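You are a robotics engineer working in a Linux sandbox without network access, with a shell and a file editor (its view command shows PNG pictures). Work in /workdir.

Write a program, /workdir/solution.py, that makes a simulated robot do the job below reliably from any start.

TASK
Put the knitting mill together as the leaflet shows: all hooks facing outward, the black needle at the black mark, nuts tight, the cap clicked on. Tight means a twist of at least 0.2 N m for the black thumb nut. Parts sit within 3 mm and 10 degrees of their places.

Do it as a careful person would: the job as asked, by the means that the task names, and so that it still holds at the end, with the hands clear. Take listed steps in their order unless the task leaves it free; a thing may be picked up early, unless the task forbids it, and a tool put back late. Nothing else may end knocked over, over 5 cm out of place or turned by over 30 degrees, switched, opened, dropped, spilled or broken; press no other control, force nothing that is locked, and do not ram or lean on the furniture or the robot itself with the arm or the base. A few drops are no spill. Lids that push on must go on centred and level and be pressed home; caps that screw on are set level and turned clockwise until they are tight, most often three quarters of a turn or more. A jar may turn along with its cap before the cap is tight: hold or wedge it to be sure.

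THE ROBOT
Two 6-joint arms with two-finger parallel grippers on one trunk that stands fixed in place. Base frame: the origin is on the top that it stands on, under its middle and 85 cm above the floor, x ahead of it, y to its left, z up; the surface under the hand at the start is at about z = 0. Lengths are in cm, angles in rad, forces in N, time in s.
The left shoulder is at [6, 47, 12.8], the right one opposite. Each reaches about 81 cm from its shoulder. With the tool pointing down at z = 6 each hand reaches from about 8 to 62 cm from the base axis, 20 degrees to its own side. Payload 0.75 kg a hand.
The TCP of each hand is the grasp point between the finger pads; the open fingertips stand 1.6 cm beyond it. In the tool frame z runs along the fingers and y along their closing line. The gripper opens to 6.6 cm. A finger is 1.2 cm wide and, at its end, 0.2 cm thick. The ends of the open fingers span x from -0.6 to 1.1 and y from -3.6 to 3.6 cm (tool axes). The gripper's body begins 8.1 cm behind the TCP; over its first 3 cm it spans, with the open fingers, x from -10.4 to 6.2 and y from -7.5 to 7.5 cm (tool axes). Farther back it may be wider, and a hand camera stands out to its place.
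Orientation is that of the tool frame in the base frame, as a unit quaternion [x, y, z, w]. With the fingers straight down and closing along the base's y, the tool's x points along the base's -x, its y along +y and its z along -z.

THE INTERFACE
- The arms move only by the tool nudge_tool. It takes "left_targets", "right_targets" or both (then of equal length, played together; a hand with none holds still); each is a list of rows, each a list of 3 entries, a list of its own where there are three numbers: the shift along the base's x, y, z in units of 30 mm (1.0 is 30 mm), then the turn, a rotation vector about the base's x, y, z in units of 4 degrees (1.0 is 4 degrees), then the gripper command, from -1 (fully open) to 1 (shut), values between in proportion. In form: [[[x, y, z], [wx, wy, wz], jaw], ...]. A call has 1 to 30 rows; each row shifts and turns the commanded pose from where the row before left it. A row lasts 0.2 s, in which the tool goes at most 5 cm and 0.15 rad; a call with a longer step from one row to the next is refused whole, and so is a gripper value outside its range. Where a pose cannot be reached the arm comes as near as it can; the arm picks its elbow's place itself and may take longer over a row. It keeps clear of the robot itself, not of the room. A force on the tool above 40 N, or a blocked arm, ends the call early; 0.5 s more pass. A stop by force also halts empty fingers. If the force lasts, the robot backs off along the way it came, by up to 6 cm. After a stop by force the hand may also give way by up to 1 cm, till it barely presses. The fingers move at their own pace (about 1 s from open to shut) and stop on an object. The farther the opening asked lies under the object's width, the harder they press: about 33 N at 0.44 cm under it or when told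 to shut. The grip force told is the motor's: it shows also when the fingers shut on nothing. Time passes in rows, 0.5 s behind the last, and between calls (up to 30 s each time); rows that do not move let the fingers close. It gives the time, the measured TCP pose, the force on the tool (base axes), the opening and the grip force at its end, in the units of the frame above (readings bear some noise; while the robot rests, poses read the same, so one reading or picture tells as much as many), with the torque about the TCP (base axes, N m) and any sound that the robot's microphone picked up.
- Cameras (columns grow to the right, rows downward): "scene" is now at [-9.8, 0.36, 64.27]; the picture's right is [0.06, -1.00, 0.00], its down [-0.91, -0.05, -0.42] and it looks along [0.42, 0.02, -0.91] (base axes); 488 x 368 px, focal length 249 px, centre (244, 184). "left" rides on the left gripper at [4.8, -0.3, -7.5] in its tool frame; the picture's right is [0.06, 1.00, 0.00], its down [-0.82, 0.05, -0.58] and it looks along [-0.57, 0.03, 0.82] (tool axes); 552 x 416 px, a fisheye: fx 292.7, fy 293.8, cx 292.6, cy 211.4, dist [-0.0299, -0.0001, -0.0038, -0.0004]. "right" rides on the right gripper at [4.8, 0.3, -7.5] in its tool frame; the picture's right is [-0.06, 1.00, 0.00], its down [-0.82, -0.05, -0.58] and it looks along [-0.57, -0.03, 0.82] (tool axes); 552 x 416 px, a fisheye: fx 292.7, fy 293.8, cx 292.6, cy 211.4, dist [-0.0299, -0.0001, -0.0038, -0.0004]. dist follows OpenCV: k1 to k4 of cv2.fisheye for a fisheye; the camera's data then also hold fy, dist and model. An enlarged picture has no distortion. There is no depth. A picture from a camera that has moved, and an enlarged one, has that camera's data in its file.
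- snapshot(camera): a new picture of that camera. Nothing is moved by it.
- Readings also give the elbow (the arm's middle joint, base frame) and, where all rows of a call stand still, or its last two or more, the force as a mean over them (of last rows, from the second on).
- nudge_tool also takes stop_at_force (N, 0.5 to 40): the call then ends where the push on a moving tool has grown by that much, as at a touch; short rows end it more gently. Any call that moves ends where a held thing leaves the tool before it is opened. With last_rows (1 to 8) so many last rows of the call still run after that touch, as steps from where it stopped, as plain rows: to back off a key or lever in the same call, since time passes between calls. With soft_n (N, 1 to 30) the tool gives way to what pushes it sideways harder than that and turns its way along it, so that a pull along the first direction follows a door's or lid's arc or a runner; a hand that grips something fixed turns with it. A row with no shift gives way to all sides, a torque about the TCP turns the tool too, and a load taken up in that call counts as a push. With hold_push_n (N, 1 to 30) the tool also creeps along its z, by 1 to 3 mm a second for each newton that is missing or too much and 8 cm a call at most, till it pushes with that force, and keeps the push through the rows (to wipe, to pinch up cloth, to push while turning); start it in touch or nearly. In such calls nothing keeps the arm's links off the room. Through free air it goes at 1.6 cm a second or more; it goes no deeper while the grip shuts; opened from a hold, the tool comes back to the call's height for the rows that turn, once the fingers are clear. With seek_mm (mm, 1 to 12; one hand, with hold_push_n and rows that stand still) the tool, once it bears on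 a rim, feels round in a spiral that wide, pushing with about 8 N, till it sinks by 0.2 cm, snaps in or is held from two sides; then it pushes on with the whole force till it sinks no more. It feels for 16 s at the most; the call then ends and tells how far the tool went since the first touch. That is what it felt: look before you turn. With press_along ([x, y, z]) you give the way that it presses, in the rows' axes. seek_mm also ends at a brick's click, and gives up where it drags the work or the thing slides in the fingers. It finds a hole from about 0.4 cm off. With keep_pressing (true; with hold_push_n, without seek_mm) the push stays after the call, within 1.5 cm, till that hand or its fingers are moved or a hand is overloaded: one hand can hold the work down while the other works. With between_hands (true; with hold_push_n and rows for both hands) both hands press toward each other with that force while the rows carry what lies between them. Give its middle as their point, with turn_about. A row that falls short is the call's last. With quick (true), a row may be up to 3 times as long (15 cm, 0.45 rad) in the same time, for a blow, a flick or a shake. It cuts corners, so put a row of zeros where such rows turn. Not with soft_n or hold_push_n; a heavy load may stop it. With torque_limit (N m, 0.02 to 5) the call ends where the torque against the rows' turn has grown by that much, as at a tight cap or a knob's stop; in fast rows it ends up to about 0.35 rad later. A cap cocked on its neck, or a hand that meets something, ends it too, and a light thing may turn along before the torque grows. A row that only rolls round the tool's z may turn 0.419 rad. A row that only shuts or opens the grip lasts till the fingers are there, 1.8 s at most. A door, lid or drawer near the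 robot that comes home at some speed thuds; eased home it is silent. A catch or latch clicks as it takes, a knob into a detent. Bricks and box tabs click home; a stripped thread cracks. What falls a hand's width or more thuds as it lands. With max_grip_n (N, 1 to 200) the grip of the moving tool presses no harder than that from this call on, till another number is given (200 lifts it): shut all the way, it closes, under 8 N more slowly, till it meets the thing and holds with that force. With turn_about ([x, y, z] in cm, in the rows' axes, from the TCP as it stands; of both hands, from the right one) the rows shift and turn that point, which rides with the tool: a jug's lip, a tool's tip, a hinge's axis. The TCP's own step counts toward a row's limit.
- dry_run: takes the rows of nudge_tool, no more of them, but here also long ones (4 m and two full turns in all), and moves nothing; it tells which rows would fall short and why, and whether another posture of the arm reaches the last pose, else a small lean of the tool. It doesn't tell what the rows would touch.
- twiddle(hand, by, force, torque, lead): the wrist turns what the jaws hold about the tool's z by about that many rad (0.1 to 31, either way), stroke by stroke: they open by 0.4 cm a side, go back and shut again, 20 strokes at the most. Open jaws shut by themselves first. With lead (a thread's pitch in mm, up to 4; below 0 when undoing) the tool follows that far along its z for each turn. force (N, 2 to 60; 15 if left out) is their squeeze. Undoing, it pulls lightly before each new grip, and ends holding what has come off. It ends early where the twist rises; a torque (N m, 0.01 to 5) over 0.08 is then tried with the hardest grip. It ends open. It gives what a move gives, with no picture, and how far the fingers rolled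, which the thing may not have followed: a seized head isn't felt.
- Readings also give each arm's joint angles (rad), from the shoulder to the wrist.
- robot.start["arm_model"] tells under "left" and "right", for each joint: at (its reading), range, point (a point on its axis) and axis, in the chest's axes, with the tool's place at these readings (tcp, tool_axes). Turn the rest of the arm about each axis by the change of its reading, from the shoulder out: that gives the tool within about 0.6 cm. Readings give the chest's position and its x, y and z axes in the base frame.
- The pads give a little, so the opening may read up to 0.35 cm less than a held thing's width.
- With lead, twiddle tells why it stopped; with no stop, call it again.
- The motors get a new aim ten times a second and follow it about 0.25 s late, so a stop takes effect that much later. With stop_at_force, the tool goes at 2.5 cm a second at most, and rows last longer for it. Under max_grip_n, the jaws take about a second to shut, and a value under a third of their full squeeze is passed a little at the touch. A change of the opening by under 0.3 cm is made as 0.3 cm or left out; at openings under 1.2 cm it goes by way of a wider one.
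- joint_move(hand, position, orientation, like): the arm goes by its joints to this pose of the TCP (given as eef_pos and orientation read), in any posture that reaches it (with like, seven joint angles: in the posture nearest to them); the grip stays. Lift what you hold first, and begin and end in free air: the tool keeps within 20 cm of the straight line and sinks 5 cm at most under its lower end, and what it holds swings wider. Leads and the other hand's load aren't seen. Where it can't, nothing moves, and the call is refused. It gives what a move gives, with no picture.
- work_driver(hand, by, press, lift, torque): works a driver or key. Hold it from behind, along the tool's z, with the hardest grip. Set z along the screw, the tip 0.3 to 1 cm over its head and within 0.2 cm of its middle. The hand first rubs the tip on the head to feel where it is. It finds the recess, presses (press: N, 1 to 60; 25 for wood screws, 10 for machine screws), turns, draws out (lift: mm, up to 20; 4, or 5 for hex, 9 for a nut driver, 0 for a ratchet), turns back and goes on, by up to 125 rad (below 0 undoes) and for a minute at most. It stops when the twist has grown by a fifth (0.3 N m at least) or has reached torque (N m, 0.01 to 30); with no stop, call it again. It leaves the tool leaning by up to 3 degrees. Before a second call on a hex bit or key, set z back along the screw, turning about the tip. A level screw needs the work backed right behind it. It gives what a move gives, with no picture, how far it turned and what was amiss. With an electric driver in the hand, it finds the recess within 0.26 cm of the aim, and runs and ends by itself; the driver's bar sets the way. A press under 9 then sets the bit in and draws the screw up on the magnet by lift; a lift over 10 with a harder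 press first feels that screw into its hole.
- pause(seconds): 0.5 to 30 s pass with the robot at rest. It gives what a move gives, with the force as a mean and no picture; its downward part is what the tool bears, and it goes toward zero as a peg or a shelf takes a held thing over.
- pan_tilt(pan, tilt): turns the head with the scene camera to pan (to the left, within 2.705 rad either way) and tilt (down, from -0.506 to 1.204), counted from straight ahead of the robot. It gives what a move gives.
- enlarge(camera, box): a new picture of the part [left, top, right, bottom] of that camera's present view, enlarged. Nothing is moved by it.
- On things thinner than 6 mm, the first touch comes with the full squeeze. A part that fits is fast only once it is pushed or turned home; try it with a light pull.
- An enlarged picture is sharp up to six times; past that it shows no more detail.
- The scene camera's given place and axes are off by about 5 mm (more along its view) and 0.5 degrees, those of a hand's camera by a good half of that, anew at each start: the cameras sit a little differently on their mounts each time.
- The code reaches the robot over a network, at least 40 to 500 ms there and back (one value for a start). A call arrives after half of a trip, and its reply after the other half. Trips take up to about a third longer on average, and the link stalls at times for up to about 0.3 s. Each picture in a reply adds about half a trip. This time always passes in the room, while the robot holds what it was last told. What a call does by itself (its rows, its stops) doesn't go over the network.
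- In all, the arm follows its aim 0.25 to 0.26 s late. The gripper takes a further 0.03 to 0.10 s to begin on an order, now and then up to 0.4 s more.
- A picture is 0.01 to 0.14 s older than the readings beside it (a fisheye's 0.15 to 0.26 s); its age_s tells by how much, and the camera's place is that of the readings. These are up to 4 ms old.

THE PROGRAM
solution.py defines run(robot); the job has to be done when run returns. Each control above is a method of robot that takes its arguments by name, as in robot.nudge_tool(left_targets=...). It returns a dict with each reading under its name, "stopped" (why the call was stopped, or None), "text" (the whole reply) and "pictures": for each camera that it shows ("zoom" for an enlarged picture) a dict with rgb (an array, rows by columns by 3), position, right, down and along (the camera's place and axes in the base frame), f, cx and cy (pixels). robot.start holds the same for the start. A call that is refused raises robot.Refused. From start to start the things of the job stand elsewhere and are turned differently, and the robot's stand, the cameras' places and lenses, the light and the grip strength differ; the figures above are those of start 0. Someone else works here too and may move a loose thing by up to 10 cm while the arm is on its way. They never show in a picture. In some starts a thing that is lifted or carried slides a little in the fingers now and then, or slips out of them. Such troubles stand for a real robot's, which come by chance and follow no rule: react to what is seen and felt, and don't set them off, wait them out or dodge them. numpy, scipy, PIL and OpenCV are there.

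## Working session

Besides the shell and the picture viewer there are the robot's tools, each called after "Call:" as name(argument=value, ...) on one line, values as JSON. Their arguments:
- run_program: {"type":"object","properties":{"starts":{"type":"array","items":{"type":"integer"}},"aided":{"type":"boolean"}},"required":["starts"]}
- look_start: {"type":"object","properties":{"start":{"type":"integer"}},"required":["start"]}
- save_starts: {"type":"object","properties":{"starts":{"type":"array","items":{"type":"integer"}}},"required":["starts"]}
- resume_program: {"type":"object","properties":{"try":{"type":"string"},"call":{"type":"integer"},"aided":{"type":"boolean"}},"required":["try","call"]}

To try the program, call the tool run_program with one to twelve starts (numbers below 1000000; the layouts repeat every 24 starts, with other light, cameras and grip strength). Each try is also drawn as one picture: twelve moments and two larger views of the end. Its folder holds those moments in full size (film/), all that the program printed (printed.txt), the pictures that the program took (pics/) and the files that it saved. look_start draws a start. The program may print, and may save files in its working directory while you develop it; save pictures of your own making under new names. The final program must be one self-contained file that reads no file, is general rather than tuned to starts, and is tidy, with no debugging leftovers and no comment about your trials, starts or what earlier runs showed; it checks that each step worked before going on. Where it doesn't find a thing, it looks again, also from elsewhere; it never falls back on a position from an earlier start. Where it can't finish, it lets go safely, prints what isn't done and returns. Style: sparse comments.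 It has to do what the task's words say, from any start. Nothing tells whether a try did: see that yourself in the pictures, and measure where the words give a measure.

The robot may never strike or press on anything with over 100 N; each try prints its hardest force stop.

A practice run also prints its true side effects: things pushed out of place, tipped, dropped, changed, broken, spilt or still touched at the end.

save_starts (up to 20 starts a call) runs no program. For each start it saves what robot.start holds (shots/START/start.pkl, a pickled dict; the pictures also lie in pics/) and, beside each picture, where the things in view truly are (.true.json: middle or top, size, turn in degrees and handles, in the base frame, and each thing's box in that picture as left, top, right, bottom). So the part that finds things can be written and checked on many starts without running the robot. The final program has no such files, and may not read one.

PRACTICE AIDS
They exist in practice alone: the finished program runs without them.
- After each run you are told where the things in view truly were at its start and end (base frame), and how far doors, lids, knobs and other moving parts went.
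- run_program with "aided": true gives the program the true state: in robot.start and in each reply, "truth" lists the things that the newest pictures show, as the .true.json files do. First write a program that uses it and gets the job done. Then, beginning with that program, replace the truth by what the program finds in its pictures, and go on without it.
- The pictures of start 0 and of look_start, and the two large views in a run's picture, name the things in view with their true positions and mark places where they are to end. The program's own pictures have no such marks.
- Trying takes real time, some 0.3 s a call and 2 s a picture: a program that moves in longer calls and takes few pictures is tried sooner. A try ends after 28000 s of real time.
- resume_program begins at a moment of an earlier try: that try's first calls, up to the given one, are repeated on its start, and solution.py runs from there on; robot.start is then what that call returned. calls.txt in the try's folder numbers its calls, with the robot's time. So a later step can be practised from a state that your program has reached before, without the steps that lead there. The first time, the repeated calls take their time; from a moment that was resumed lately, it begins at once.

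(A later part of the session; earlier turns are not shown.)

Call:
run_program(starts=[0])

```text
start 0: the program ran to its end; ended at 234 s after 117 calls; force stops 0; side effects: none; picture: runs/014_start0/film.png
truly, at the start (base frame, cm): yellow gear ring middle [32.4, 31.1, 1.4], turned -71.0 degrees; teal clamp ring middle [24.8, -24.0, 1.4], turned -50.0 degrees; black hook needle middle [11.0, 21.4, 4.5], turned -180.0 degrees; blue hook needle middle [11.0, 17.8, 4.5], turned -180.0 degrees; blue hook needle middle [11.0, 14.2, 4.5], turned -180.0 degrees; blue hook needle middle [11.0, -14.2, 4.5], turned -180.0 degrees; blue hook needle middle [11.0, -17.8, 4.5], turned -180.0 degrees; blue hook needle middle [11.0, -21.4, 4.5], turned -180.0 degrees; blue hook needle middle [11.0, -25.0, 4.5], turned -180.0 degrees; blue hook needle middle [11.0, -28.6, 4.5], turned -180.0 degrees; blue hook needle middle [11.0, -32.2, 4.5], turned -180.0 degrees; blue hook needle middle [11.0, 32.2, 4.5], turned -180.0 degrees; blue hook needle middle [11.0, 28.6, 4.5], turned -180.0 degrees; blue hook needle middle [11.0, 25.0, 4.5], turned -180.0 degrees; white crank wheel middle [10.9, -2.8, 4.2], turned -90.0 degrees; green yarn guide middle [19.4, 24.0, 1.5], turned -78.0 degrees
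truly, at the end (base frame, cm): yellow gear ring middle [32.4, 31.1, 1.4], turned -71.0 degrees; teal clamp ring middle [24.8, -24.0, 1.4], turned -50.0 degrees; black hook needle middle [11.0, 21.4, 4.5], turned -180.0 degrees; blue hook needle middle [11.0, 17.8, 4.5], turned -180.0 degrees; blue hook needle middle [11.0, 14.2, 4.5], turned -180.0 degrees; blue hook needle middle [11.0, -14.2, 4.5], turned -180.0 degrees; blue hook needle middle [11.0, -17.8, 4.5], turned -180.0 degrees; blue hook needle middle [11.0, -21.4, 4.5], turned -180.0 degrees; blue hook needle middle [11.0, -25.0, 4.5], turned -180.0 degrees; blue hook needle middle [11.0, -28.6, 4.5], turned -180.0 degrees; blue hook needle middle [11.0, -32.2, 4.5], turned -180.0 degrees; blue hook needle middle [11.0, 32.2, 4.5], turned -180.0 degrees; blue hook needle middle [11.0, 28.6, 4.5], turned -180.0 degrees; blue hook needle middle [11.0, 25.0, 4.5], turned -180.0 degrees; white crank wheel middle [10.9, -2.8, 4.2], turned -90.0 degrees; green yarn guide middle [19.4, 24.0, 1.5], turned -78.0 degrees
36  0.03  0.26 -1.04]
y 0.033 asked [ 0.   -8.91  0.    0.    0.    0.  ] got [ 0.25 -7.92  0.48 -4.56  1.25 -1.56]
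y 0.040 asked [  0.  -10.8   0.    0.    0.    0. ] got [ -0.2  -10.66  -0.46   0.56   2.68  -0.14]
y 0.060 asked [  0.  -16.2   0.    0.    0.    0. ] got [  0.35 -15.6    1.07  -0.24  -2.24  -0.65]
y 0.070 asked [  0.  -18.9   0.    0.    0.    0. ] got [  0.91 -19.25   0.66  -0.26  -1.04  -0.13]
rz 0.1 asked [0.  0.  0.  0.  0.  2.7] got [ 1.19 -1.42  0.58  1.09 -0.78  7.12]
rz 0.2 asked [0.  0.  0.  0.  0.  5.4] got [0.56 0.05 0.14 1.8  0.58 9.88]
rz 0.3 asked [0.  0.  0.  0.  0.  8.1] got [ 0.85  0.03  0.24 -0.3   1.32 12.5 ]
rz 0.4 asked [ 0.   0.   0.   0.   0.  10.8] got [ 0.16  0.02 -0.18 -2.35  1.67  3.67]
rz 0.6 asked [ 0.   0.   0.   0.   0.  16.2] got [ 0.67  0.23  0.03 -3.44  0.08 12.28]
rz 0.9 asked [ 0.   0.   0.   0.   0.  24.3] got [ 0.17 -0.81  0.11 -0.45 -0.11 20.75]
rz 1.3 asked [ 0.   0.   0.   0.   0.  35.1] got [ 0.91  0.52  0.03  0.38 -0.15 29.75]
rz 1.8 asked [ 0.   0.   0.   0.   0.  48.6] got [ 0.46 -0.31 -0.1  -1.03 -1.22 44.55]
rz 2.5 asked [ 0.   0.   0.   0.   0.  67.5] got [-0.04 -0.16 -0.21  1.23  0.68 64.28]
rx 0.2 asked [0.  0.  0.  5.4 0.  0. ] got [ 1.21 -0.7   1.02 -0.77 -1.45 -0.52]
rx 0.4 asked [ 0.   0.   0.  10.8  0.   0. ] got [ 0.9  -0.54  0.87  9.97 -0.19 -1.07]
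rx 0.6 asked [ 0.   0.   0.  16.2  0.   0. ] got [ 0.41  0.01 -0.38 10.19  8.52 -0.68]
rx 0.9 asked [ 0.   0.   0.  24.3  0.   0. ] got [ 0.65 -0.65  1.03 20.63 -5.85 -1.37]
rx 1.3 asked [ 0.   0.   0.  35.1  0.   0. ] got [ 0.55 -0.97  0.19 29.93  5.17 -5.03]
t: 233.1
left_eef_pos: [33.62, 35.77, 17.28]
left_orientation: [-0.191, 0.978, 0.088, 0.008]
left_wrist_force: [-7.7, 5.0, -4.4]
left_mean force: [-7.5, 4.97, -3.54]
left_torque: [-0.22, -0.26, -0.07]
left_grip_width: 6.6
left_grasp_force: 0.0
left_joint angles: [0.483, -0.12, 0.0, 1.904, -0.147, 1.459, 0.894]
left_elbow: [8.13, 45.9, 43.3]
right_eef_pos: [39.79, -46.95, 32.52]
right_orientation: [0.0, 1.0, 0.0, -0.004]
right_wrist_force: [0.1, -0.1, -0.5]
right_mean force: [0.26, 0.14, 0.07]
right_torque: [0.04, -0.04, -0.01]
right_grip_width: 6.6
right_grasp_force: 0.1
right_joint angles: [0.002, -0.012, 0.0, 1.257, 0.0, 1.908, 0.002]
right_elbow: [11.6, -46.98, 42.9]
left joints allow a turn about the tool's z of: [3.84, -2.094]
chest position: [-0.01, -0.0, 12.82]
chest axes: [[1.0, 0.0, 0.0], [0.0, 1.0, 0.0], [0.0, 0.0, 1.0]]
head pan, tilt: [0.058, 1.136]
every row is in reach
```

```bash
cd /workdir && ls -la . src exp tools runs && wc -l src/*.py && cat src/a_geom.py src/b_vision.py
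```

```text
.:
total 80
drwxr-xr-x 10 agent agent  4096 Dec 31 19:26 .
drwxr-xr-x 22 root  root   4096 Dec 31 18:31 ..
drwxr-xr-x  2 agent agent  4096 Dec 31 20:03 exp
-rwxr-xr-x  1 agent agent   131 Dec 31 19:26 mk.sh
drwxr-xr-x  2 agent agent  4096 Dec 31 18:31 pics
drwxr-xr-x 16 agent agent  4096 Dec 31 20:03 runs
drwxr-xr-x 22 agent agent  4096 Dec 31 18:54 shots
-rw-r--r--  1 agent agent 36824 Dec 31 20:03 solution.py
drwxr-xr-x  2 agent agent  4096 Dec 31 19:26 src
drwxr-xr-x  3 agent agent  4096 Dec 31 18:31 start0
drwxr-xr-x  3 agent agent  4096 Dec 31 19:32 tmp
drwxr-xr-x  2 agent agent  4096 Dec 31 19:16 tools

exp:
total 36
drwxr-xr-x  2 agent agent 4096 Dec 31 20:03 .
drwxr-xr-x 10 agent agent 4096 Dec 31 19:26 ..
-rw-r--r--  1 agent agent 1774 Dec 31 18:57 base.py
-rw-r--r--  1 agent agent 2416 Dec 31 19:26 e10.py
-rw-r--r--  1 agent agent 2757 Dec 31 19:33 e11.py
-rw-r--r--  1 agent agent 1232 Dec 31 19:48 e12.py
-rw-r--r--  1 agent agent  789 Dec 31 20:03 e14.py
-rw-r--r--  1 agent agent 1319 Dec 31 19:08 kin0.py
-rw-r--r--  1 agent agent  602 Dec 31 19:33 log.py

runs:
total 64
drwxr-xr-x 16 agent agent 4096 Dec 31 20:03 .
drwxr-xr-x 10 agent agent 4096 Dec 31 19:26 ..
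drwxr-xr-x  3 agent agent 4096 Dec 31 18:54 002_start1
drwxr-xr-x  4 agent agent 4096 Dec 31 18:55 003_start0
drwxr-xr-x  4 agent agent 4096 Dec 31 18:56 004_start0
drwxr-xr-x  4 agent agent 4096 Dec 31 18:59 005_start0
drwxr-xr-x  4 agent agent 4096 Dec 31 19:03 006_start0
drwxr-xr-x  4 agent agent 4096 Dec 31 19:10 007_start0
drwxr-xr-x  4 agent agent 4096 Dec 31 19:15 008_start0
drwxr-xr-x  4 agent agent 4096 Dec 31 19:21 009_start0
drwxr-xr-x  4 agent agent 4096 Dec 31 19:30 010_start0
drwxr-xr-x  4 agent agent 4096 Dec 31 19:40 011_start0
drwxr-xr-x  4 agent agent 4096 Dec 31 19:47 012_start0
drwxr-xr-x  4 agent agent 4096 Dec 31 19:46 012_start5
drwxr-xr-x  4 agent agent 4096 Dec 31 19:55 013_start0
drwxr-xr-x  4 agent agent 4096 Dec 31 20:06 014_start0

src:
total 48
drwxr-xr-x  2 agent agent  4096 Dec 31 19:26 .
drwxr-xr-x 10 agent agent  4096 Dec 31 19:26 ..
-rw-r--r--  1 agent agent  2001 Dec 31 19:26 a_geom.py
-rw-r--r--  1 agent agent 11616 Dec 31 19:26 b_vision.py
-rw-r--r--  1 agent agent  4018 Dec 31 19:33 c_kit.py
-rw-r--r--  1 agent agent 11883 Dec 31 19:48 d_arm.py
-rw-r--r--  1 agent agent  2373 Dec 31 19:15 e_find.py
-rw-r--r--  1 agent agent  3542 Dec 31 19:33 f_bench.py

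tools:
total 56
drwxr-xr-x  2 agent agent 4096 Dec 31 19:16 .
drwxr-xr-x 10 agent agent 4096 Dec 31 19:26 ..
-rw-r--r--  1 agent agent 1862 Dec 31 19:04 common.py
-rw-r--r--  1 agent agent 8517 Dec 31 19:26 dev.py
-rw-r--r--  1 agent agent 1547 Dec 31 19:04 g1.py
-rw-r--r--  1 agent agent 2618 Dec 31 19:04 g2.py
-rw-r--r--  1 agent agent  959 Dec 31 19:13 g3.py
-rw-r--r--  1 agent agent 1671 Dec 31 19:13 g4.py
-rw-r--r--  1 agent agent 1819 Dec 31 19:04 kin.py
-rw-r--r--  1 agent agent 1573 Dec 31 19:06 lag.py
-rw-r--r--  1 agent agent 1838 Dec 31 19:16 mock.py
-rw-r--r--  1 agent agent  683 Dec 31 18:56 mont.py
   99 src/a_geom.py
  242 src/b_vision.py
   85 src/c_kit.py
  246 src/d_arm.py
   51 src/e_find.py
   77 src/f_bench.py
  800 total
"""Assembles the knitting mill. Lengths are in cm, poses are 4 x 4 matrices."""
import functools

import cv2
import numpy as np
from scipy import ndimage
from scipy.optimize import least_squares
from scipy.spatial import ConvexHull
from scipy.spatial.transform import Rotation

X, Y, Z = np.eye(3)
DEG = np.pi / 180
DOWN = np.diag([-1.0, 1.0, -1.0])


class Trouble(Exception):
    pass


def unit(v):
    return v / (np.linalg.norm(v, axis=-1, keepdims=True) + 1e-12)


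def norm(v):
    return float(np.linalg.norm(v))


def wrap(a, period=2 * np.pi):
    return (a + period / 2) % period - period / 2


def rot(w):
    a = norm(w)
    if a < 1e-12:
        return np.eye(3)
    x, y, z = np.asarray(w) / a
    k = np.array([[0, -z, y], [z, 0, -x], [-y, x, 0]])
    return np.eye(3) + np.sin(a) * k + (1 - np.cos(a)) * k @ k


def rotvec(R):
    return Rotation.from_matrix(R).as_rotvec()


def pose(p=(0, 0, 0), R=None):
    T = np.eye(4)
    T[:3, 3] = p
    if R is not None:
        T[:3, :3] = R
    return T


def inv(T):
    return pose(-T[:3, :3].T @ T[:3, 3], T[:3, :3].T)


def put(T, P):
    return np.asarray(P, float) @ T[:3, :3].T + T[:3, 3]


def spin(a):
    return pose(R=rot(Z * a))


def heading(v):
    return float(np.arctan2(v[1], v[0]))


def radial(a):
    return np.stack([np.cos(a), np.sin(a), 0 * a], -1)


def gap(A, B):
    """Shift and turn, in the outer axes, that lead from pose A to pose B."""
    return np.r_[B[:3, 3] - A[:3, 3], rotvec(B[:3, :3] @ A[:3, :3].T)]


def moved(T, d):
    d = np.r_[d, np.zeros(6 - len(d))]
    return pose(T[:3, 3] + d[:3], rot(d[3:]) @ T[:3, :3])


def raised(T, dz):
    return moved(T, Z * dz)


def at_height(T, z):
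    return raised(T, z - T[2, 3])


def tilt(T):
    return float(np.arccos(np.clip(T[2, 2], -1, 1)))


def hand_pose(p, yaw=0.0, lean=0.0):
    """A hand over p, its camera behind it as seen along yaw, its fingers leaning ahead (degrees)."""
    return pose(p, rot(Z * yaw * DEG) @ rot(-Y * lean * DEG) @ DOWN)


# ---------------------------------------------------------------- vision

# hue and its tolerance in degrees, least saturation
HUES = {"pink": (343, 22, 0.12), "red": (0, 14, 0.5), "orange": (21, 11, 0.52),
        "yellow": (48, 10, 0.42), "green": (108, 34, 0.22), "teal": (173, 19, 0.3),
        "blue": (207, 28, 0.09), "wood": (32, 12, 0.2)}
BLOOM = 0.4  # pixels by which the brighter side spreads over an edge, per unit of contrast


def ramp(v, low, high):
    return np.clip((v - low) / (high - low), 0, 1)


def likeness(colour, rgb):
    """How much each pixel looks like the colour, from 0 to 1."""
    h, s, v = np.moveaxis(cv2.cvtColor(rgb.astype(np.float32), cv2.COLOR_RGB2HSV), -1, 0)
    if colour == "white":
        return ramp(v, 0.45, 0.7) * ramp(s, 0.24, 0.12)
    if colour == "black":
        return ramp(v, 0.52, 0.32) * ramp(s * v, 0.16, 0.08)
    hue, width, least = HUES[colour]
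    return (ramp(abs(wrap(h - hue, 360)), 1.3 * width, 0.8 * width)
            * ramp(s, 0.75 * least, 1.2 * least) * ramp(v, 0.08, 0.18))


class View:
    def __init__(self, picture):
        self.rgb = np.asarray(picture["rgb"], np.float32) / 255
        axes = np.array([picture["right"], picture["down"], picture["along"]], float).T
        self.T = pose(picture["position"], Rotation.from_matrix(axes).as_matrix())
        self.f = np.array([picture["f"], picture.get("fy", picture["f"])], float)
        self.c = np.array([picture["cx"], picture["cy"]], float) - 0.5
        self.dist = picture["dist"] if picture.get("model") == "fisheye" else None
        self.size = np.array(self.rgb.shape[1::-1])
        self.hands = []

    def stretch(self, angle):
        return 1 + sum(k * angle ** (2 * i + 2) for i, k in enumerate(self.dist))

    def project(self, P):
        Q = put(inv(self.T), P)
        if self.dist is None:
            return Q[..., :2] / np.maximum(Q[..., 2:], 1e-3) * self.f + self.c
        angle = np.minimum(np.arccos(np.clip(unit(Q)[..., 2:], -1, 1)), 1.5)
        return unit(Q[..., :2]) * angle * self.stretch(angle) * self.f + self.c

    def rays(self, uv):
        m = (np.asarray(uv, float) - self.c) / self.f
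        if self.dist is None:
            d = np.concatenate([m, np.ones_like(m[..., :1])], -1)
        else:
            angle = r = np.linalg.norm(m, axis=-1, keepdims=True)
            for _ in range(6):
                angle = r / self.stretch(angle)
            d = np.concatenate([unit(m) * np.sin(angle), np.cos(angle)], -1)
        return unit(d @ self.T[:3, :3].T)

    def on_plane(self, uv, z):
        d = self.rays(uv)
        return self.T[:3, 3] + d * (z - self.T[2, 3]) / np.minimum(d[..., 2:], -1e-3)

    def shows(self, uv, margin=3):
        inside = ((uv > margin) & (uv < self.size - 1 - margin)).all(-1)
        if self.dist is not None:
            inside &= np.linalg.norm((uv - self.c) / self.f, axis=-1) < 0.93
        return inside

    def box(self, around, zoom):
        half = self.size / zoom / 2
        middle = np.clip(self.project(around), half, self.size - half)
        return np.r_[middle - half, middle + half].round().astype(int).tolist()

    def sample(self, uv):
        uv = uv.astype(np.float32)
        return cv2.remap(self.rgb, uv[..., 0], uv[..., 1], cv2.INTER_CUBIC,
                         borderMode=cv2.BORDER_REPLICATE).clip(0, 1)


class Solid:
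    """A convex body less some convex holes, with points strewn along its edges."""

    def __init__(self, corners, colour, holes=(), step=0.15, traced=True):
        self.corners = corners = np.asarray(corners, float)
        self.colour, self.holes, self.traced = colour, holes, traced
        hull = ConvexHull(corners)
        self.planes = np.unique(hull.equations.round(5), axis=0)
        self.middle = (corners.min(0) + corners.max(0)) / 2
        self.radius = np.linalg.norm(corners - self.middle, axis=1).max()
        rows = []
        for i, others in enumerate(hull.neighbors):
            for k, j in enumerate(others):
                n, m = hull.equations[i, :3], hull.equations[j, :3]
                if j > i and n @ m < 0.9999:
                    a, b = corners[np.delete(hull.simplices[i], k)]
                    count = max(1, round(norm(b - a) / step))
                    rows += [(a + (b - a) * (t + 0.5) / count, (b - a) / count, n, m)
                             for t in range(count)]
        self.edges = np.array(rows)
        rims = [h.edges[abs(self.depth(h.edges[:, 0])) < 2e-3] for h in holes if h.traced]
        self.rims = np.concatenate(rims) if rims else self.edges[:0]

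    def depth(self, P):
        return -(P @ self.planes[:, :3].T + self.planes[:, 3]).max(-1)

    def span(self, eye, rays):
        slope = rays @ self.planes[:, :3].T
        slope[abs(slope) < 1e-9] = 1e-9
        t = -(self.planes[:, :3] @ eye + self.planes[:, 3]) / slope
        return np.where(slope < 0, t, -1e9).max(1), np.where(slope > 0, t, 1e9).min(1)

    def hit(self, eye, rays):
        enter, leave = self.span(eye, rays)
        colours = np.full(len(rays), self.colour, object)
        for hole in self.holes:
            a, b = hole.span(eye, rays)
            through = (a < enter + 0.01) & (b > enter) & (b > a)
            enter = np.where(through, b, enter)
            colours[through] = hole.colour
        return np.where((enter < leave - 0.01) & (enter > 0), enter, np.inf), colours

    def outline(self, eye):
        to_eye = eye - self.edges[:, 0]
        front = (self.edges[:, 2:] * to_eye[:, None]).sum(-1) > 0
        return np.concatenate([self.edges[front[:, 0] != front[:, 1]], self.rims])[:, :2]


def cast(things, eye, rays):
    """Distance and colour of what each ray meets first among (solids, pose) pairs."""
    depth = np.full(len(rays), np.inf)
    colours = np.full(len(rays), "", object)
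    for solids, T in things:
        e, d = put(inv(T), eye), rays @ T[:3, :3]
        for solid in solids:
            v = solid.middle - e
            near = np.flatnonzero(v @ v - (d @ v) ** 2 < solid.radius ** 2)
            if len(near):
                t, c = solid.hit(e, d[near])
                first = t < depth[near]
                depth[near[first]], colours[near[first]] = t[first], c[first]
    return depth, colours


def contour(view, shape, T, others):
    """Outline points of the shape that the view should show, with the colours beside them."""
    eye = view.T[:3, 3]
    parts = [(s.outline(put(inv(T), eye)), s.colour) for s in shape if s.traced]
    edges = np.concatenate([e for e, _ in parts])
    own = np.concatenate([np.full(len(e), c, object) for e, c in parts])
    P, run = put(T, edges[:, 0]), edges[:, 1] @ T[:3, :3].T
    uv = view.project(P)
    length = np.linalg.norm(view.project(P + run) - uv, axis=1)
    keep = view.shows(uv) & (np.diff(np.floor(np.cumsum(length) / 2.5), prepend=0) > 0)
    local, P, run, own = edges[keep, 0], P[keep], run[keep], own[keep]
    distance = np.linalg.norm(P - eye, axis=1)
    ray = unit(P - eye)
    side = unit(np.cross(ray, run)) * 1.3 / view.f[0]
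    depth, colours = cast([(shape, T)] + list(others), eye,
                          unit(np.concatenate([ray, ray + side, ray - side])))
    (_, plus, minus), depth = colours.reshape(3, -1), depth.reshape(3, -1)
    keep = (depth[0] > distance - 0.12) & ((plus == own) != (minus == own))
    keep &= np.where(plus == own, depth[2], depth[1]) > distance - 0.5
    side[plus == own] *= -1
    uv = view.project(P)
    tangent = unit(view.project(P + 0.1 * run) - uv)
    normal = tangent[:, ::-1] * [1, -1]
    normal *= np.sign(((view.project(P + side * distance[:, None]) - uv) * normal).sum(1))[:, None]
    beyond = np.where(plus == own, minus, plus)
    return local[keep], uv[keep], normal[keep], own[keep], beyond[keep]


def find_edges(view, uv, normal, own, beyond, reach):
    """The best colour edge along each normal: its offset in pixels, weight and contrast."""
    steps = np.arange(-reach - 2.5, reach + 2.6, 0.5)
    line = uv[:, None] + normal[:, None] * steps[:, None]
    aside = normal[:, None, ::-1] * [1, -1]
    rgb = sum(view.sample(line + k * aside) for k in (-0.8, 0, 0.8)) / 3
    slope = np.linalg.norm(ndimage.gaussian_filter1d(rgb, 1.3, 1, order=1), axis=2)
    like = np.zeros(slope.shape)
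    for colour in set(own):
        like[own == colour] = likeness(colour, rgb[own == colour])
    dark = beyond == "hole"
    light = rgb[dark].mean(2)
    like[dark] = ramp(light / (light.max(1, keepdims=True) + 1e-3), 0.45, 0.9)
    fall = np.maximum(like[:, 1:-9] - like[:, 9:-1], like[:, 3:-7] - like[:, 7:-3]).clip(0, 1)
    left, mid, right = slope[:, 4:-6], slope[:, 5:-5], slope[:, 6:-4]
    weight = ramp(fall, 0.1, 0.5) * ramp(mid, 0.008, 0.03) * ((mid >= left) & (mid > right))
    best = (weight * np.sqrt(mid) * np.exp(-(steps[5:-5] / reach) ** 2)).argmax(1)
    light = np.log(rgb.mean(2) + 0.05)
    a, b, c, w, contrast = (v[np.arange(len(uv)), best]
                            for v in (left, mid, right, weight, light[:, 1:-9] - light[:, 9:-1]))
    return steps[5:-5][best] + 0.25 * (a - c) / np.minimum(a - 2 * b + c, -1e-6), w, contrast


def spread(shift, turn, axes=None):
    """Information matrix of a pose that is known to these cm and degrees along the axes."""
    sigma = np.r_[np.ones(3) * shift, np.ones(3) * turn * DEG]
    B = np.kron(np.eye(2), np.eye(3) if axes is None else axes[:3, :3])
    return B @ np.diag(sigma ** -2.0) @ B.T


class Fit:
    """The pose that lays a shape's outline on the edges in some views."""

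    def __init__(self, views, shape, guess, prior, others=(), reaches=(7, 4, 2.5, 2), start=None):
        self.T = guess if start is None else start
        self.info, self.share, self.count, self.bloom = np.zeros((6, 6)), 0.0, 0.0, BLOOM
        for reach in reaches:
            found = []
            for view in views:
                local, uv, normal, own, beyond = contour(view, shape, self.T, view.hands + list(others))
                if len(uv):
                    offset, weight, contrast = find_edges(view, uv, normal, own, beyond, reach)
                    found.append((view, local, uv + normal * offset[:, None], normal, weight, contrast))
            if not found:
                return
            self.settle(found, guess, prior, reach)
        self.found = found

    def settle(self, found, guess, prior, reach):
        weight, contrast = (np.concatenate([f[k] for f in found]) for k in (4, 5))
        for scale in np.maximum(reach * np.array([1.0, 0.6, 0.4, 0.3]), 0.7):
            J, miss = [], []
            for view, local, target, normal, _, _ in found:
                P = put(self.T, local)
                uv = view.project(P)
                g = np.stack([((view.project(P + 1e-3 * e) - uv) * normal).sum(1) for e in (X, Y, Z)], 1)
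                J.append(1e3 * np.c_[g, np.cross(P - self.T[:3, 3], g)])
                miss.append(((target - uv) * normal).sum(1))
            J, miss = np.c_[np.concatenate(J), contrast], np.concatenate(miss) - self.bloom * contrast
            w = weight / (1 + (miss / scale) ** 2) ** 2
            trust = w / (0.6 + 0.12 * reach) ** 2
            H = J.T @ (J * trust[:, None])
            H[6, 6] += 25
            self.info = H[:6, :6] - np.outer(H[6, :6], H[6, :6]) / H[6, 6]
            H[:6, :6] += prior
            pull = J.T @ (miss * trust) + np.r_[prior @ gap(self.T, guess), 25 * (BLOOM - self.bloom)]
            step = np.linalg.solve(H, pull)
            self.T, self.bloom = moved(self.T, step[:6]), self.bloom + step[6]
        self.count = float(w.sum())
        self.share = self.count / len(w)
```

```bash
cd /workdir && cat src/c_kit.py src/d_arm.py
```

```text
# ---------------------------------------------------------------- the kit's shapes

def prism(outline, low, high):
    return np.array([[x, y, z] for z in (low, high) for x, y in outline])


def box(x, y, z):
    return np.array([[a, b, c] for a in x for b in y for c in z], float)


def disc(radius, low, high, sides=32, at=(0, 0)):
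    return prism(radius * radial(np.arange(sides) * 2 * np.pi / sides)[:, :2] + at, low, high)


def rounded(x, y, radius):
    a = np.linspace(0, np.pi / 2, 6)
    return [(cx + sx * radius * (np.cos(t) - 1), cy + sy * radius * (np.sin(t) - 1))
            for cx, sx in zip(x, (-1, 1)) for cy, sy in zip(y, (-1, 1)) for t in a]


def hole(corners, colour="hole", traced=True, step=0.15):
    return Solid(corners, colour, step=step, traced=traced)


@functools.lru_cache(64)
def fingers(width):
    wedge = np.r_[box((-0.12, 0.88), (-0.02, 0.15), [1.5]), box((-1.9, 1.9), (0.49, 2.33), [-3.5])]
    root = np.r_[box((-1.9, 2.0), (0.49, 3.6), [-3.5]), box((-2.9, 3.7), (0.8, 4.0), [-6.3])]
    return [Solid((corners + Y * width / 2) * [1, side, 1], "black", step=step, traced=corners is wedge)
            for corners, step in ((wedge, 0.12), (root, 9)) for side in (-1, 1)]


def station(radius, degrees, z):
    return pose(radius * radial(degrees * DEG) + z * Z, rot(Z * degrees * DEG))


DECK, TOP = 2.25, 7.1
SLOTS = [station(4.8, 30 * k, TOP) for k in range(12)]
MARKED = 6
STUDS = [station(9.8, 120, 6.1), station(9.8, -60, 6.1)]
SHAFT = station(9.28, 230, 7.6)
SOCKET = station(8.8, 35, 4.5)
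FRAME = pose([1.75, 9.93, 2.9])
MILL = [
    Solid(disc(5.78, DECK, TOP, 48), "white", step=0.2, holes=[
        hole(disc(3.7, DECK, TOP, 48), "white"),
        *(hole(put(T, box((-0.45, 0.45), (-0.35, 0.35), (-3, 0))), traced=k != MARKED, step=0.1)
          for k, T in enumerate(SLOTS))]),
    Solid(prism(rounded((-8.71, 8.71), (-12.13, 12.13), 1.96), 1.0, DECK), "pink", step=0.2),
    Solid(put(SOCKET, disc(1.18, -2.3, 0)), "pink", [hole(put(SOCKET, box((-0.55, 0.55), (-0.55, 0.55), (-2, 0))))]),
    *(Solid(put(T, disc(0.4, -3.8, 0, 8)), "steel", traced=False) for T in (*STUDS, SHAFT)),
]


def needle(colour):
    profiles = ([(-0.4, 0.3), (0.4, 0.3), (0.4, 5), (0, 5.6), (-0.4, 5.6)],
                [(-0.4, 5.6), (0, 5.6), (0, 6.62), (-0.4, 6.62)],
                [(-0.4, 6.62), (0.9, 6.62), (0.6, 7.1), (-0.1, 7.1)],
                [(0.55, 6.62), (0.9, 6.62), (0.9, 5.93), (0.7, 5.93)])
    pieces = [prism(p, -0.3, 0.3)[:, [0, 2, 1]] for p in profiles]
    pieces[0] = np.r_[pieces[0], box((-0.25, 0.25), (-0.15, 0.15), [0])]
    return [Solid(corners, colour, step=0.06) for corners in pieces]


def ring(colour, outer, height):
    return Solid(disc(outer, 0, height, 48), colour, [hole(disc(5.9, 0, height, 48), colour)])


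LUG = [(6.5, -1.27), (10.27, -1.27), (11.1, -0.54), (11.1, 0.54), (10.27, 1.27), (6.5, 1.27)]
GEAR_RING = [ring("yellow", 6.88, 1.4)]
CLAMP_RING = [ring("teal", 6.9, 1)] + [
    Solid(prism(LUG, 0, 1) * [s, 1, 1], "teal", [hole(disc(0.39, 0, 1, 16, (9.8 * s, 0)), step=0.06)]) for s in (-1, 1)]
NUT = [Solid(disc(1.34, 0.4, 1.5, 24), "black", [hole(disc(0.335, 0.4, 1.5, 16), step=0.05)], step=0.06)]
BLUE_NEEDLE, BLACK_NEEDLE = needle("blue"), needle("black")
RACK = [Solid(box((-1.3, 1.3), (-10.4, 10.4), (0, 2)), "wood", step=0.1)]
WHEEL = [Solid(disc(2.72, 3.35, 4.35), "white", [hole(disc(0.46, 3.35, 4.35, 16), step=0.06)], step=0.1),
         Solid(disc(2.22, 0, 1.3), "white", step=0.1), Solid(disc(0.9, 1.3, 3.35, 12), "white", traced=False),
         Solid(disc(0.52, 4.35, 6.45, 16, (2.07, 0)), "pink", step=0.08)]
CAP = [Solid(np.r_[disc(0.85, 0, 1.2, 24), disc(0.5, 1.2, 1.5, 24)], "red", step=0.05)]
COUNTER = [Solid(box((-1.6, 1.6), (-1, 1), (0, 2.2)), "orange", step=0.08)]
GUIDE = [Solid(corners, "green", step=0.07) for corners in (
    np.r_[box((-0.5, 0.5), (-0.5, 0.5), (0.3, 8.5)), box((-0.35, 0.35), (-0.35, 0.35), [0])],
    box((0.5, 2.07), (-0.45, 0.45), (7.7, 8.5)), disc(0.63, 7.7, 8.5, 24, (2.07, 0)))]


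# ---------------------------------------------------------------- the arms

OPEN = 6.6
FRICTION = np.array([3, 20, 7, 5, 6, 5]) * 1e-3  # rad by which a moving joint trails its command
USUAL_LOAD = np.array([0, 5, 3, 0, 0, 0])


class Arm:
    """One arm, moved in true poses.

    It learns two things as it works: how far the joints, the shoulder and the
    camera truly lie from their readings, and how far the joints trail their commands.
    """

    def __init__(self, robot, side):
        self.robot, self.side = robot, side
        start = robot.start
        model = start["arm_model"][side]
        chest = np.subtract(start[side + "_eef_pos"], model["tcp"])
        self.joints = [i for i, axis in enumerate(model["axis"]) if any(axis)]
        self.axes = unit(np.array(model["axis"])[self.joints])
        self.points = np.array(model["point"])[self.joints] + chest
        self.zero = np.array(model["at"])[self.joints]
        self.limits = np.array(model["range"])[self.joints] + [0.04, -0.04]
        self.limits[2, 0] = 0.42
        self.tip = pose(model["tcp"] + chest, Rotation.from_matrix(np.transpose(model["tool_axes"])).as_matrix())
        self.sign = np.sign(self.points[0, 1])
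        self.note(start)
        self.lens = inv(self.tip) @ View(start["pictures"][side]).T
        self.jaw = OPEN
        # joint offsets, give under load, shoulder's place, camera's shift and turn
        self.errors = np.zeros(21)
        self.error_prior = np.diag(np.r_[np.full(6, 3 * DEG), np.array([1, 1, 2, 8, 4, 1]) * 1e-3,
                                         0.8, 0.8, 0.25, np.full(3, 0.3), np.full(3, 0.4 * DEG)] ** -2.0)
        self.sightings = []
        # command's offset, sag under load, friction, friction under load, local rest
        self.lag = np.r_[np.zeros(12), FRICTION, np.zeros(12)]
        self.lag_cov = np.diag(np.r_[np.zeros(6), np.array([0, 1.5, 3, 6, 6, 0]) * 1e-3, FRICTION / 2,
                                     np.array([0, 1.5, 1.5, 0, 0, 0]) * 1e-3, np.full(6, 3e-3)] ** 2)
        self.anchor()

    def note(self, reply):
        """Takes the joint angles that agree best with all of the rounded readings."""
        self.reply, self.width = reply, reply[self.side + "_grip_width"]
        told = pose(reply[self.side + "_eef_pos"], Rotation.from_quat(reply[self.side + "_orientation"]).as_matrix())
        q = (np.array(reply[self.side + "_joint angles"])[self.joints] / DEG).round(1) * DEG
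        T, J, _ = self.chain(q)
        info = spread(0.015, 0.05)
        self.q = q + np.linalg.solve(J.T @ info @ J + np.eye(6) / (0.03 * DEG) ** 2, J.T @ info @ gap(T, told))
        self.read = self.chain(self.q)[0]

    def anchor(self):
        """Starts the record of the command anew, after a call that has moved it on its own."""
        self.command, self.aim = self.read, self.q
        self.lag[:6] = self.lag_cov[:6] = self.lag_cov[:, :6] = 0
        self.lag_cov[:6, :6] = np.linalg.inv(spread(0.6, 0.7))

    def chain(self, q):
        """The tool's pose, its Jacobian and a rough gravity torque at each joint."""
        T, axes, points = np.eye(4), [], []
        for axis, point, angle in zip(self.axes, self.points, q - self.zero):
            axes.append(T[:3, :3] @ axis)
            points.append(put(T, point))
            R = rot(axis * angle)
            T = T @ pose(point - R @ point, R)
        T, axes, points = T @ self.tip, np.array(axes), np.array(points)
        mass = np.array([0, 0, 0.7, 0.6, 0.3, 0.8])
        lever = np.array([mass[j:] @ (points[j:] - points[j]) for j in range(6)])
        load = (np.cross(lever, -0.1 * Z) * axes).sum(1)
        return T, np.r_[np.cross(axes, T[:3, 3] - points).T, axes.T], load

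    def solve(self, T, q):
        for _ in range(40):
            now, J, _ = self.chain(q)
            step = np.linalg.lstsq(J, gap(now, T), rcond=None)[0]
            q = q + step / max(1, abs(step).max() / 0.4)
            if abs(step).max() < 1e-4:
                return q
        return None

    def bent(self, q):
        return q + self.errors[:6] + self.errors[6:12] * (self.chain(q)[2] - USUAL_LOAD)

    def true(self, q=None):
        return moved(self.chain(self.bent(self.q if q is None else q))[0], self.errors[12:15])

    def mount(self):
        return moved(self.lens, self.errors[15:])

    def angles(self, T, near=None):
        """The readings at which the tool truly is at T, or None if that is out of reach."""
        if near is None:
            across = T[:2, 3] - self.points[0, :2]
            waist = heading(across) * self.axes[0, 2]
            near = np.array([waist, 0, 1.5, 0, 1.6, 0])
            turned = self.chain(near)[0]
            near[5] = heading(turned[:3, :3].T @ T[:3, 0]) * (self.chain(near)[1][3:, 5] @ turned[:3, 2])
        goal = self.solve(moved(T, -self.errors[12:15]), near)
        if goal is None:
            return None
        q = 2 * goal - self.bent(goal)
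        q = wrap(q + goal - self.bent(q))
        return q if (q > self.limits[:, 0]).all() and (q < self.limits[:, 1]).all() else None

    def reaches(self, *poses):
        return all(self.angles(T) is not None for T in poses)

    def trail(self, q, way):
        _, J, load = self.chain(q)
        return np.c_[np.linalg.inv(J), np.diag(load), np.diag(way),
                     np.diag(way * (abs(load) - 5)), np.eye(6)]

    def path(self, targets, speed):
        qs, T0 = [self.q], self.true()
        for T1 in targets:
            q0, q1 = qs[-1], self.angles(T1)
            if q1 is None:
                raise Trouble(f"the {self.side} hand cannot reach {T1[:3, 3].round(1)}")
            turn = abs(q1 - q0)
            count = int(max(norm(gap(T0, T1)[:3]) / speed, (turn[5] + turn[0]) / 0.1 if turn[5] > 0.3 else 0,
                            norm(gap(T0, T1)[3:]) / 0.1, turn[:5].max() / 0.13)) + 1
            for s in np.arange(1, count + 1) / count:
                blend = q0 + s * (q1 - q0)
                T = pose(T0[:3, 3] + s * (T1[:3, 3] - T0[:3, 3]), self.true(blend)[:3, :3])
                q = self.angles(T, blend)
                qs.append(blend if q is None else q)
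            T0 = T1
        return qs

    def row(self, d=np.zeros(6)):
        return [(d[:3] / 3).tolist(), (d[3:] / (4 * DEG)).tolist(), float(np.clip(1 - 2 * self.jaw / OPEN, -1, 1))]

    def send(self, rows, **options):
        for i in range(0, len(rows), 30):
            self.note(self.robot.nudge_tool(**{self.side + "_targets": rows[i:i + 30]}, **options))
            if self.reply["stopped"] or "as far as" in self.reply["text"]:
                self.anchor()
                return False
        return True

    def go(self, *targets, speed=3.0, free=True, still=1, **options):
        """Moves along straight lines; tells whether the call ran through."""
        qs = self.path(targets, speed)
        centre = self.trail(self.q, np.zeros(6)) @ self.lag
        band = self.trail(self.q, np.ones(6)) @ self.lag - centre
        way = np.clip((self.aim - self.q - centre) / np.maximum(band, 1e-3), -1, 1)
        rows, edge, driven = [], self.q, np.zeros(6, bool)
        for q in qs[1:]:
            going = abs(q - edge) > 5e-4
            way, edge, driven = np.where(going, np.sign(q - edge), way), np.where(going, q, edge), driven | going
            self.aim = q + self.trail(q, way) @ self.lag
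            T = self.chain(self.aim)[0]
            d = gap(self.command, T)
            parts = int(max(norm(d[:3]) / 4.9, norm(d[3:]) / 0.148)) + 1
            rows += [self.row(d / parts)] * parts
            self.command = T
        before = self.q
        if not self.send(rows + [self.row()] * still, **options):
            return False
        if free:
            self.learn_lag(self.trail(self.q, way)[driven], (self.aim - self.q)[driven], norm(self.q[:5] - before[:5]))
        return True

    def learn_lag(self, H, seen, travel):
        self.lag_cov[24:, 24:] += np.eye(6) * (0.7e-3 ** 2 + 4e-3 ** 2 * min(travel, 1))
        gain = self.lag_cov @ H.T @ np.linalg.inv(H @ self.lag_cov @ H.T + np.eye(len(H)) * 1.2e-3 ** 2)
        self.lag = self.lag + gain @ (seen - H @ self.lag)
        self.lag_cov = self.lag_cov - gain @ H @ self.lag_cov

    def settle(self, T, within=0.06, tries=4, point=(0, 0, 0)):
        """Goes to T and corrects until a point of the tool is near enough to its place."""
        for _ in range(tries):
            self.go(T)
            miss = put(self.true(), point) - put(T, point)
            if norm(miss * [1, 1, 0.5]) < within:
                break
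        return miss

    def grip(self, width, force=None):
        self.jaw = width
        self.send([self.row()] * 2, **({} if force is None else {"max_grip_n": force}))
        return self.width

    def look(self, around=None, zoom=2.0):
        """A picture from the hand's camera, enlarged about a point if one is given."""
        if around is None:
            view = View(self.robot.snapshot(camera=self.side)["pictures"][self.side])
            self.read = view.T @ inv(self.lens)
        else:
            whole = View(self.robot.start["pictures"][self.side])
            whole.T = self.true() @ self.mount()
            view = View(self.robot.enlarge(camera=self.side, box=whole.box(around, zoom))["pictures"]["zoom"])
            self.read = moved(self.read, view.T[:3, 3] - (self.read @ self.lens)[:3, 3])
        self.q = self.solve(self.read, self.q)
        view.q, view.crop, view.fingers = self.q, inv(self.read @ self.lens) @ view.T, fingers(self.width)
        return self.place(view)

    def place(self, view):
        view.tool = self.true(view.q)
        view.T = view.tool @ self.mount() @ view.crop
        view.hands = [(view.fingers, view.tool)]
        return view

    def see_fingers(self, *views):
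        """Learns from the fingers' outline where the camera sits on the hand."""
        view = views[0]
        for v in views:
            v.hands = []
        fit = Fit(views, view.fingers, view.tool, spread(0.4, 0.4), reaches=(24, 16, 9, 5, 3, 2))
        if fit.share > 0.35:
            turn = np.kron(np.eye(2), view.tool[:3, :3])
            cov = np.linalg.inv(turn.T @ fit.info @ turn + spread(5, 20)) + np.linalg.inv(spread(0.03, 0.2))
            self.sightings.append((None, view.crop @ inv(view.T) @ fit.T, np.linalg.inv(cov), np.eye(4)))
            self.refit()
        for v in views:
            self.place(v)
        return fit

    def calibrate(self, view, fit, mill):
        """Takes in where a picture showed the mill."""
        lever = np.eye(6)
        lever[:3, 3:] = np.cross(np.eye(3), fit.T[:3, 3] - view.T[:3, 3]).T
        cov = np.linalg.inv(fit.info + spread(5, 20)) + lever @ np.linalg.inv(spread(0.02, 0.06)) @ lever.T
        self.sightings.append((view.q, view.crop @ inv(view.T) @ fit.T, np.linalg.inv(cov), mill))
        self.refit()
        self.place(view)

    def refit(self):
        for _ in range(3):
            H, pull = self.error_prior.copy(), -self.error_prior @ self.errors
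            for q, seen, info, place in self.sightings:
                tool, J = np.eye(4), np.zeros((6, 15))
                if q is not None:
                    tool, joints = self.true(q), self.chain(self.bent(q))[1]
                eye = tool @ self.mount()
                there, R = eye @ seen, tool[:3, :3]
                if q is not None:
                    joints[:3] += np.cross(joints[3:].T, there[:3, 3] - tool[:3, 3]).T
                    J = np.c_[joints, joints * (self.chain(q)[2] - USUAL_LOAD), np.eye(6, 3)]
                J = np.c_[J, np.r_[R, 0 * R], np.r_[np.cross(R.T, there[:3, 3] - eye[:3, 3]).T, R]]
                miss = gap(there, place)
                info = info / (1 + miss @ info @ miss / 30)
                H, pull = H + J.T @ info @ J, pull + J.T @ info @ miss
            self.errors = self.errors + np.linalg.solve(H, pull)
```

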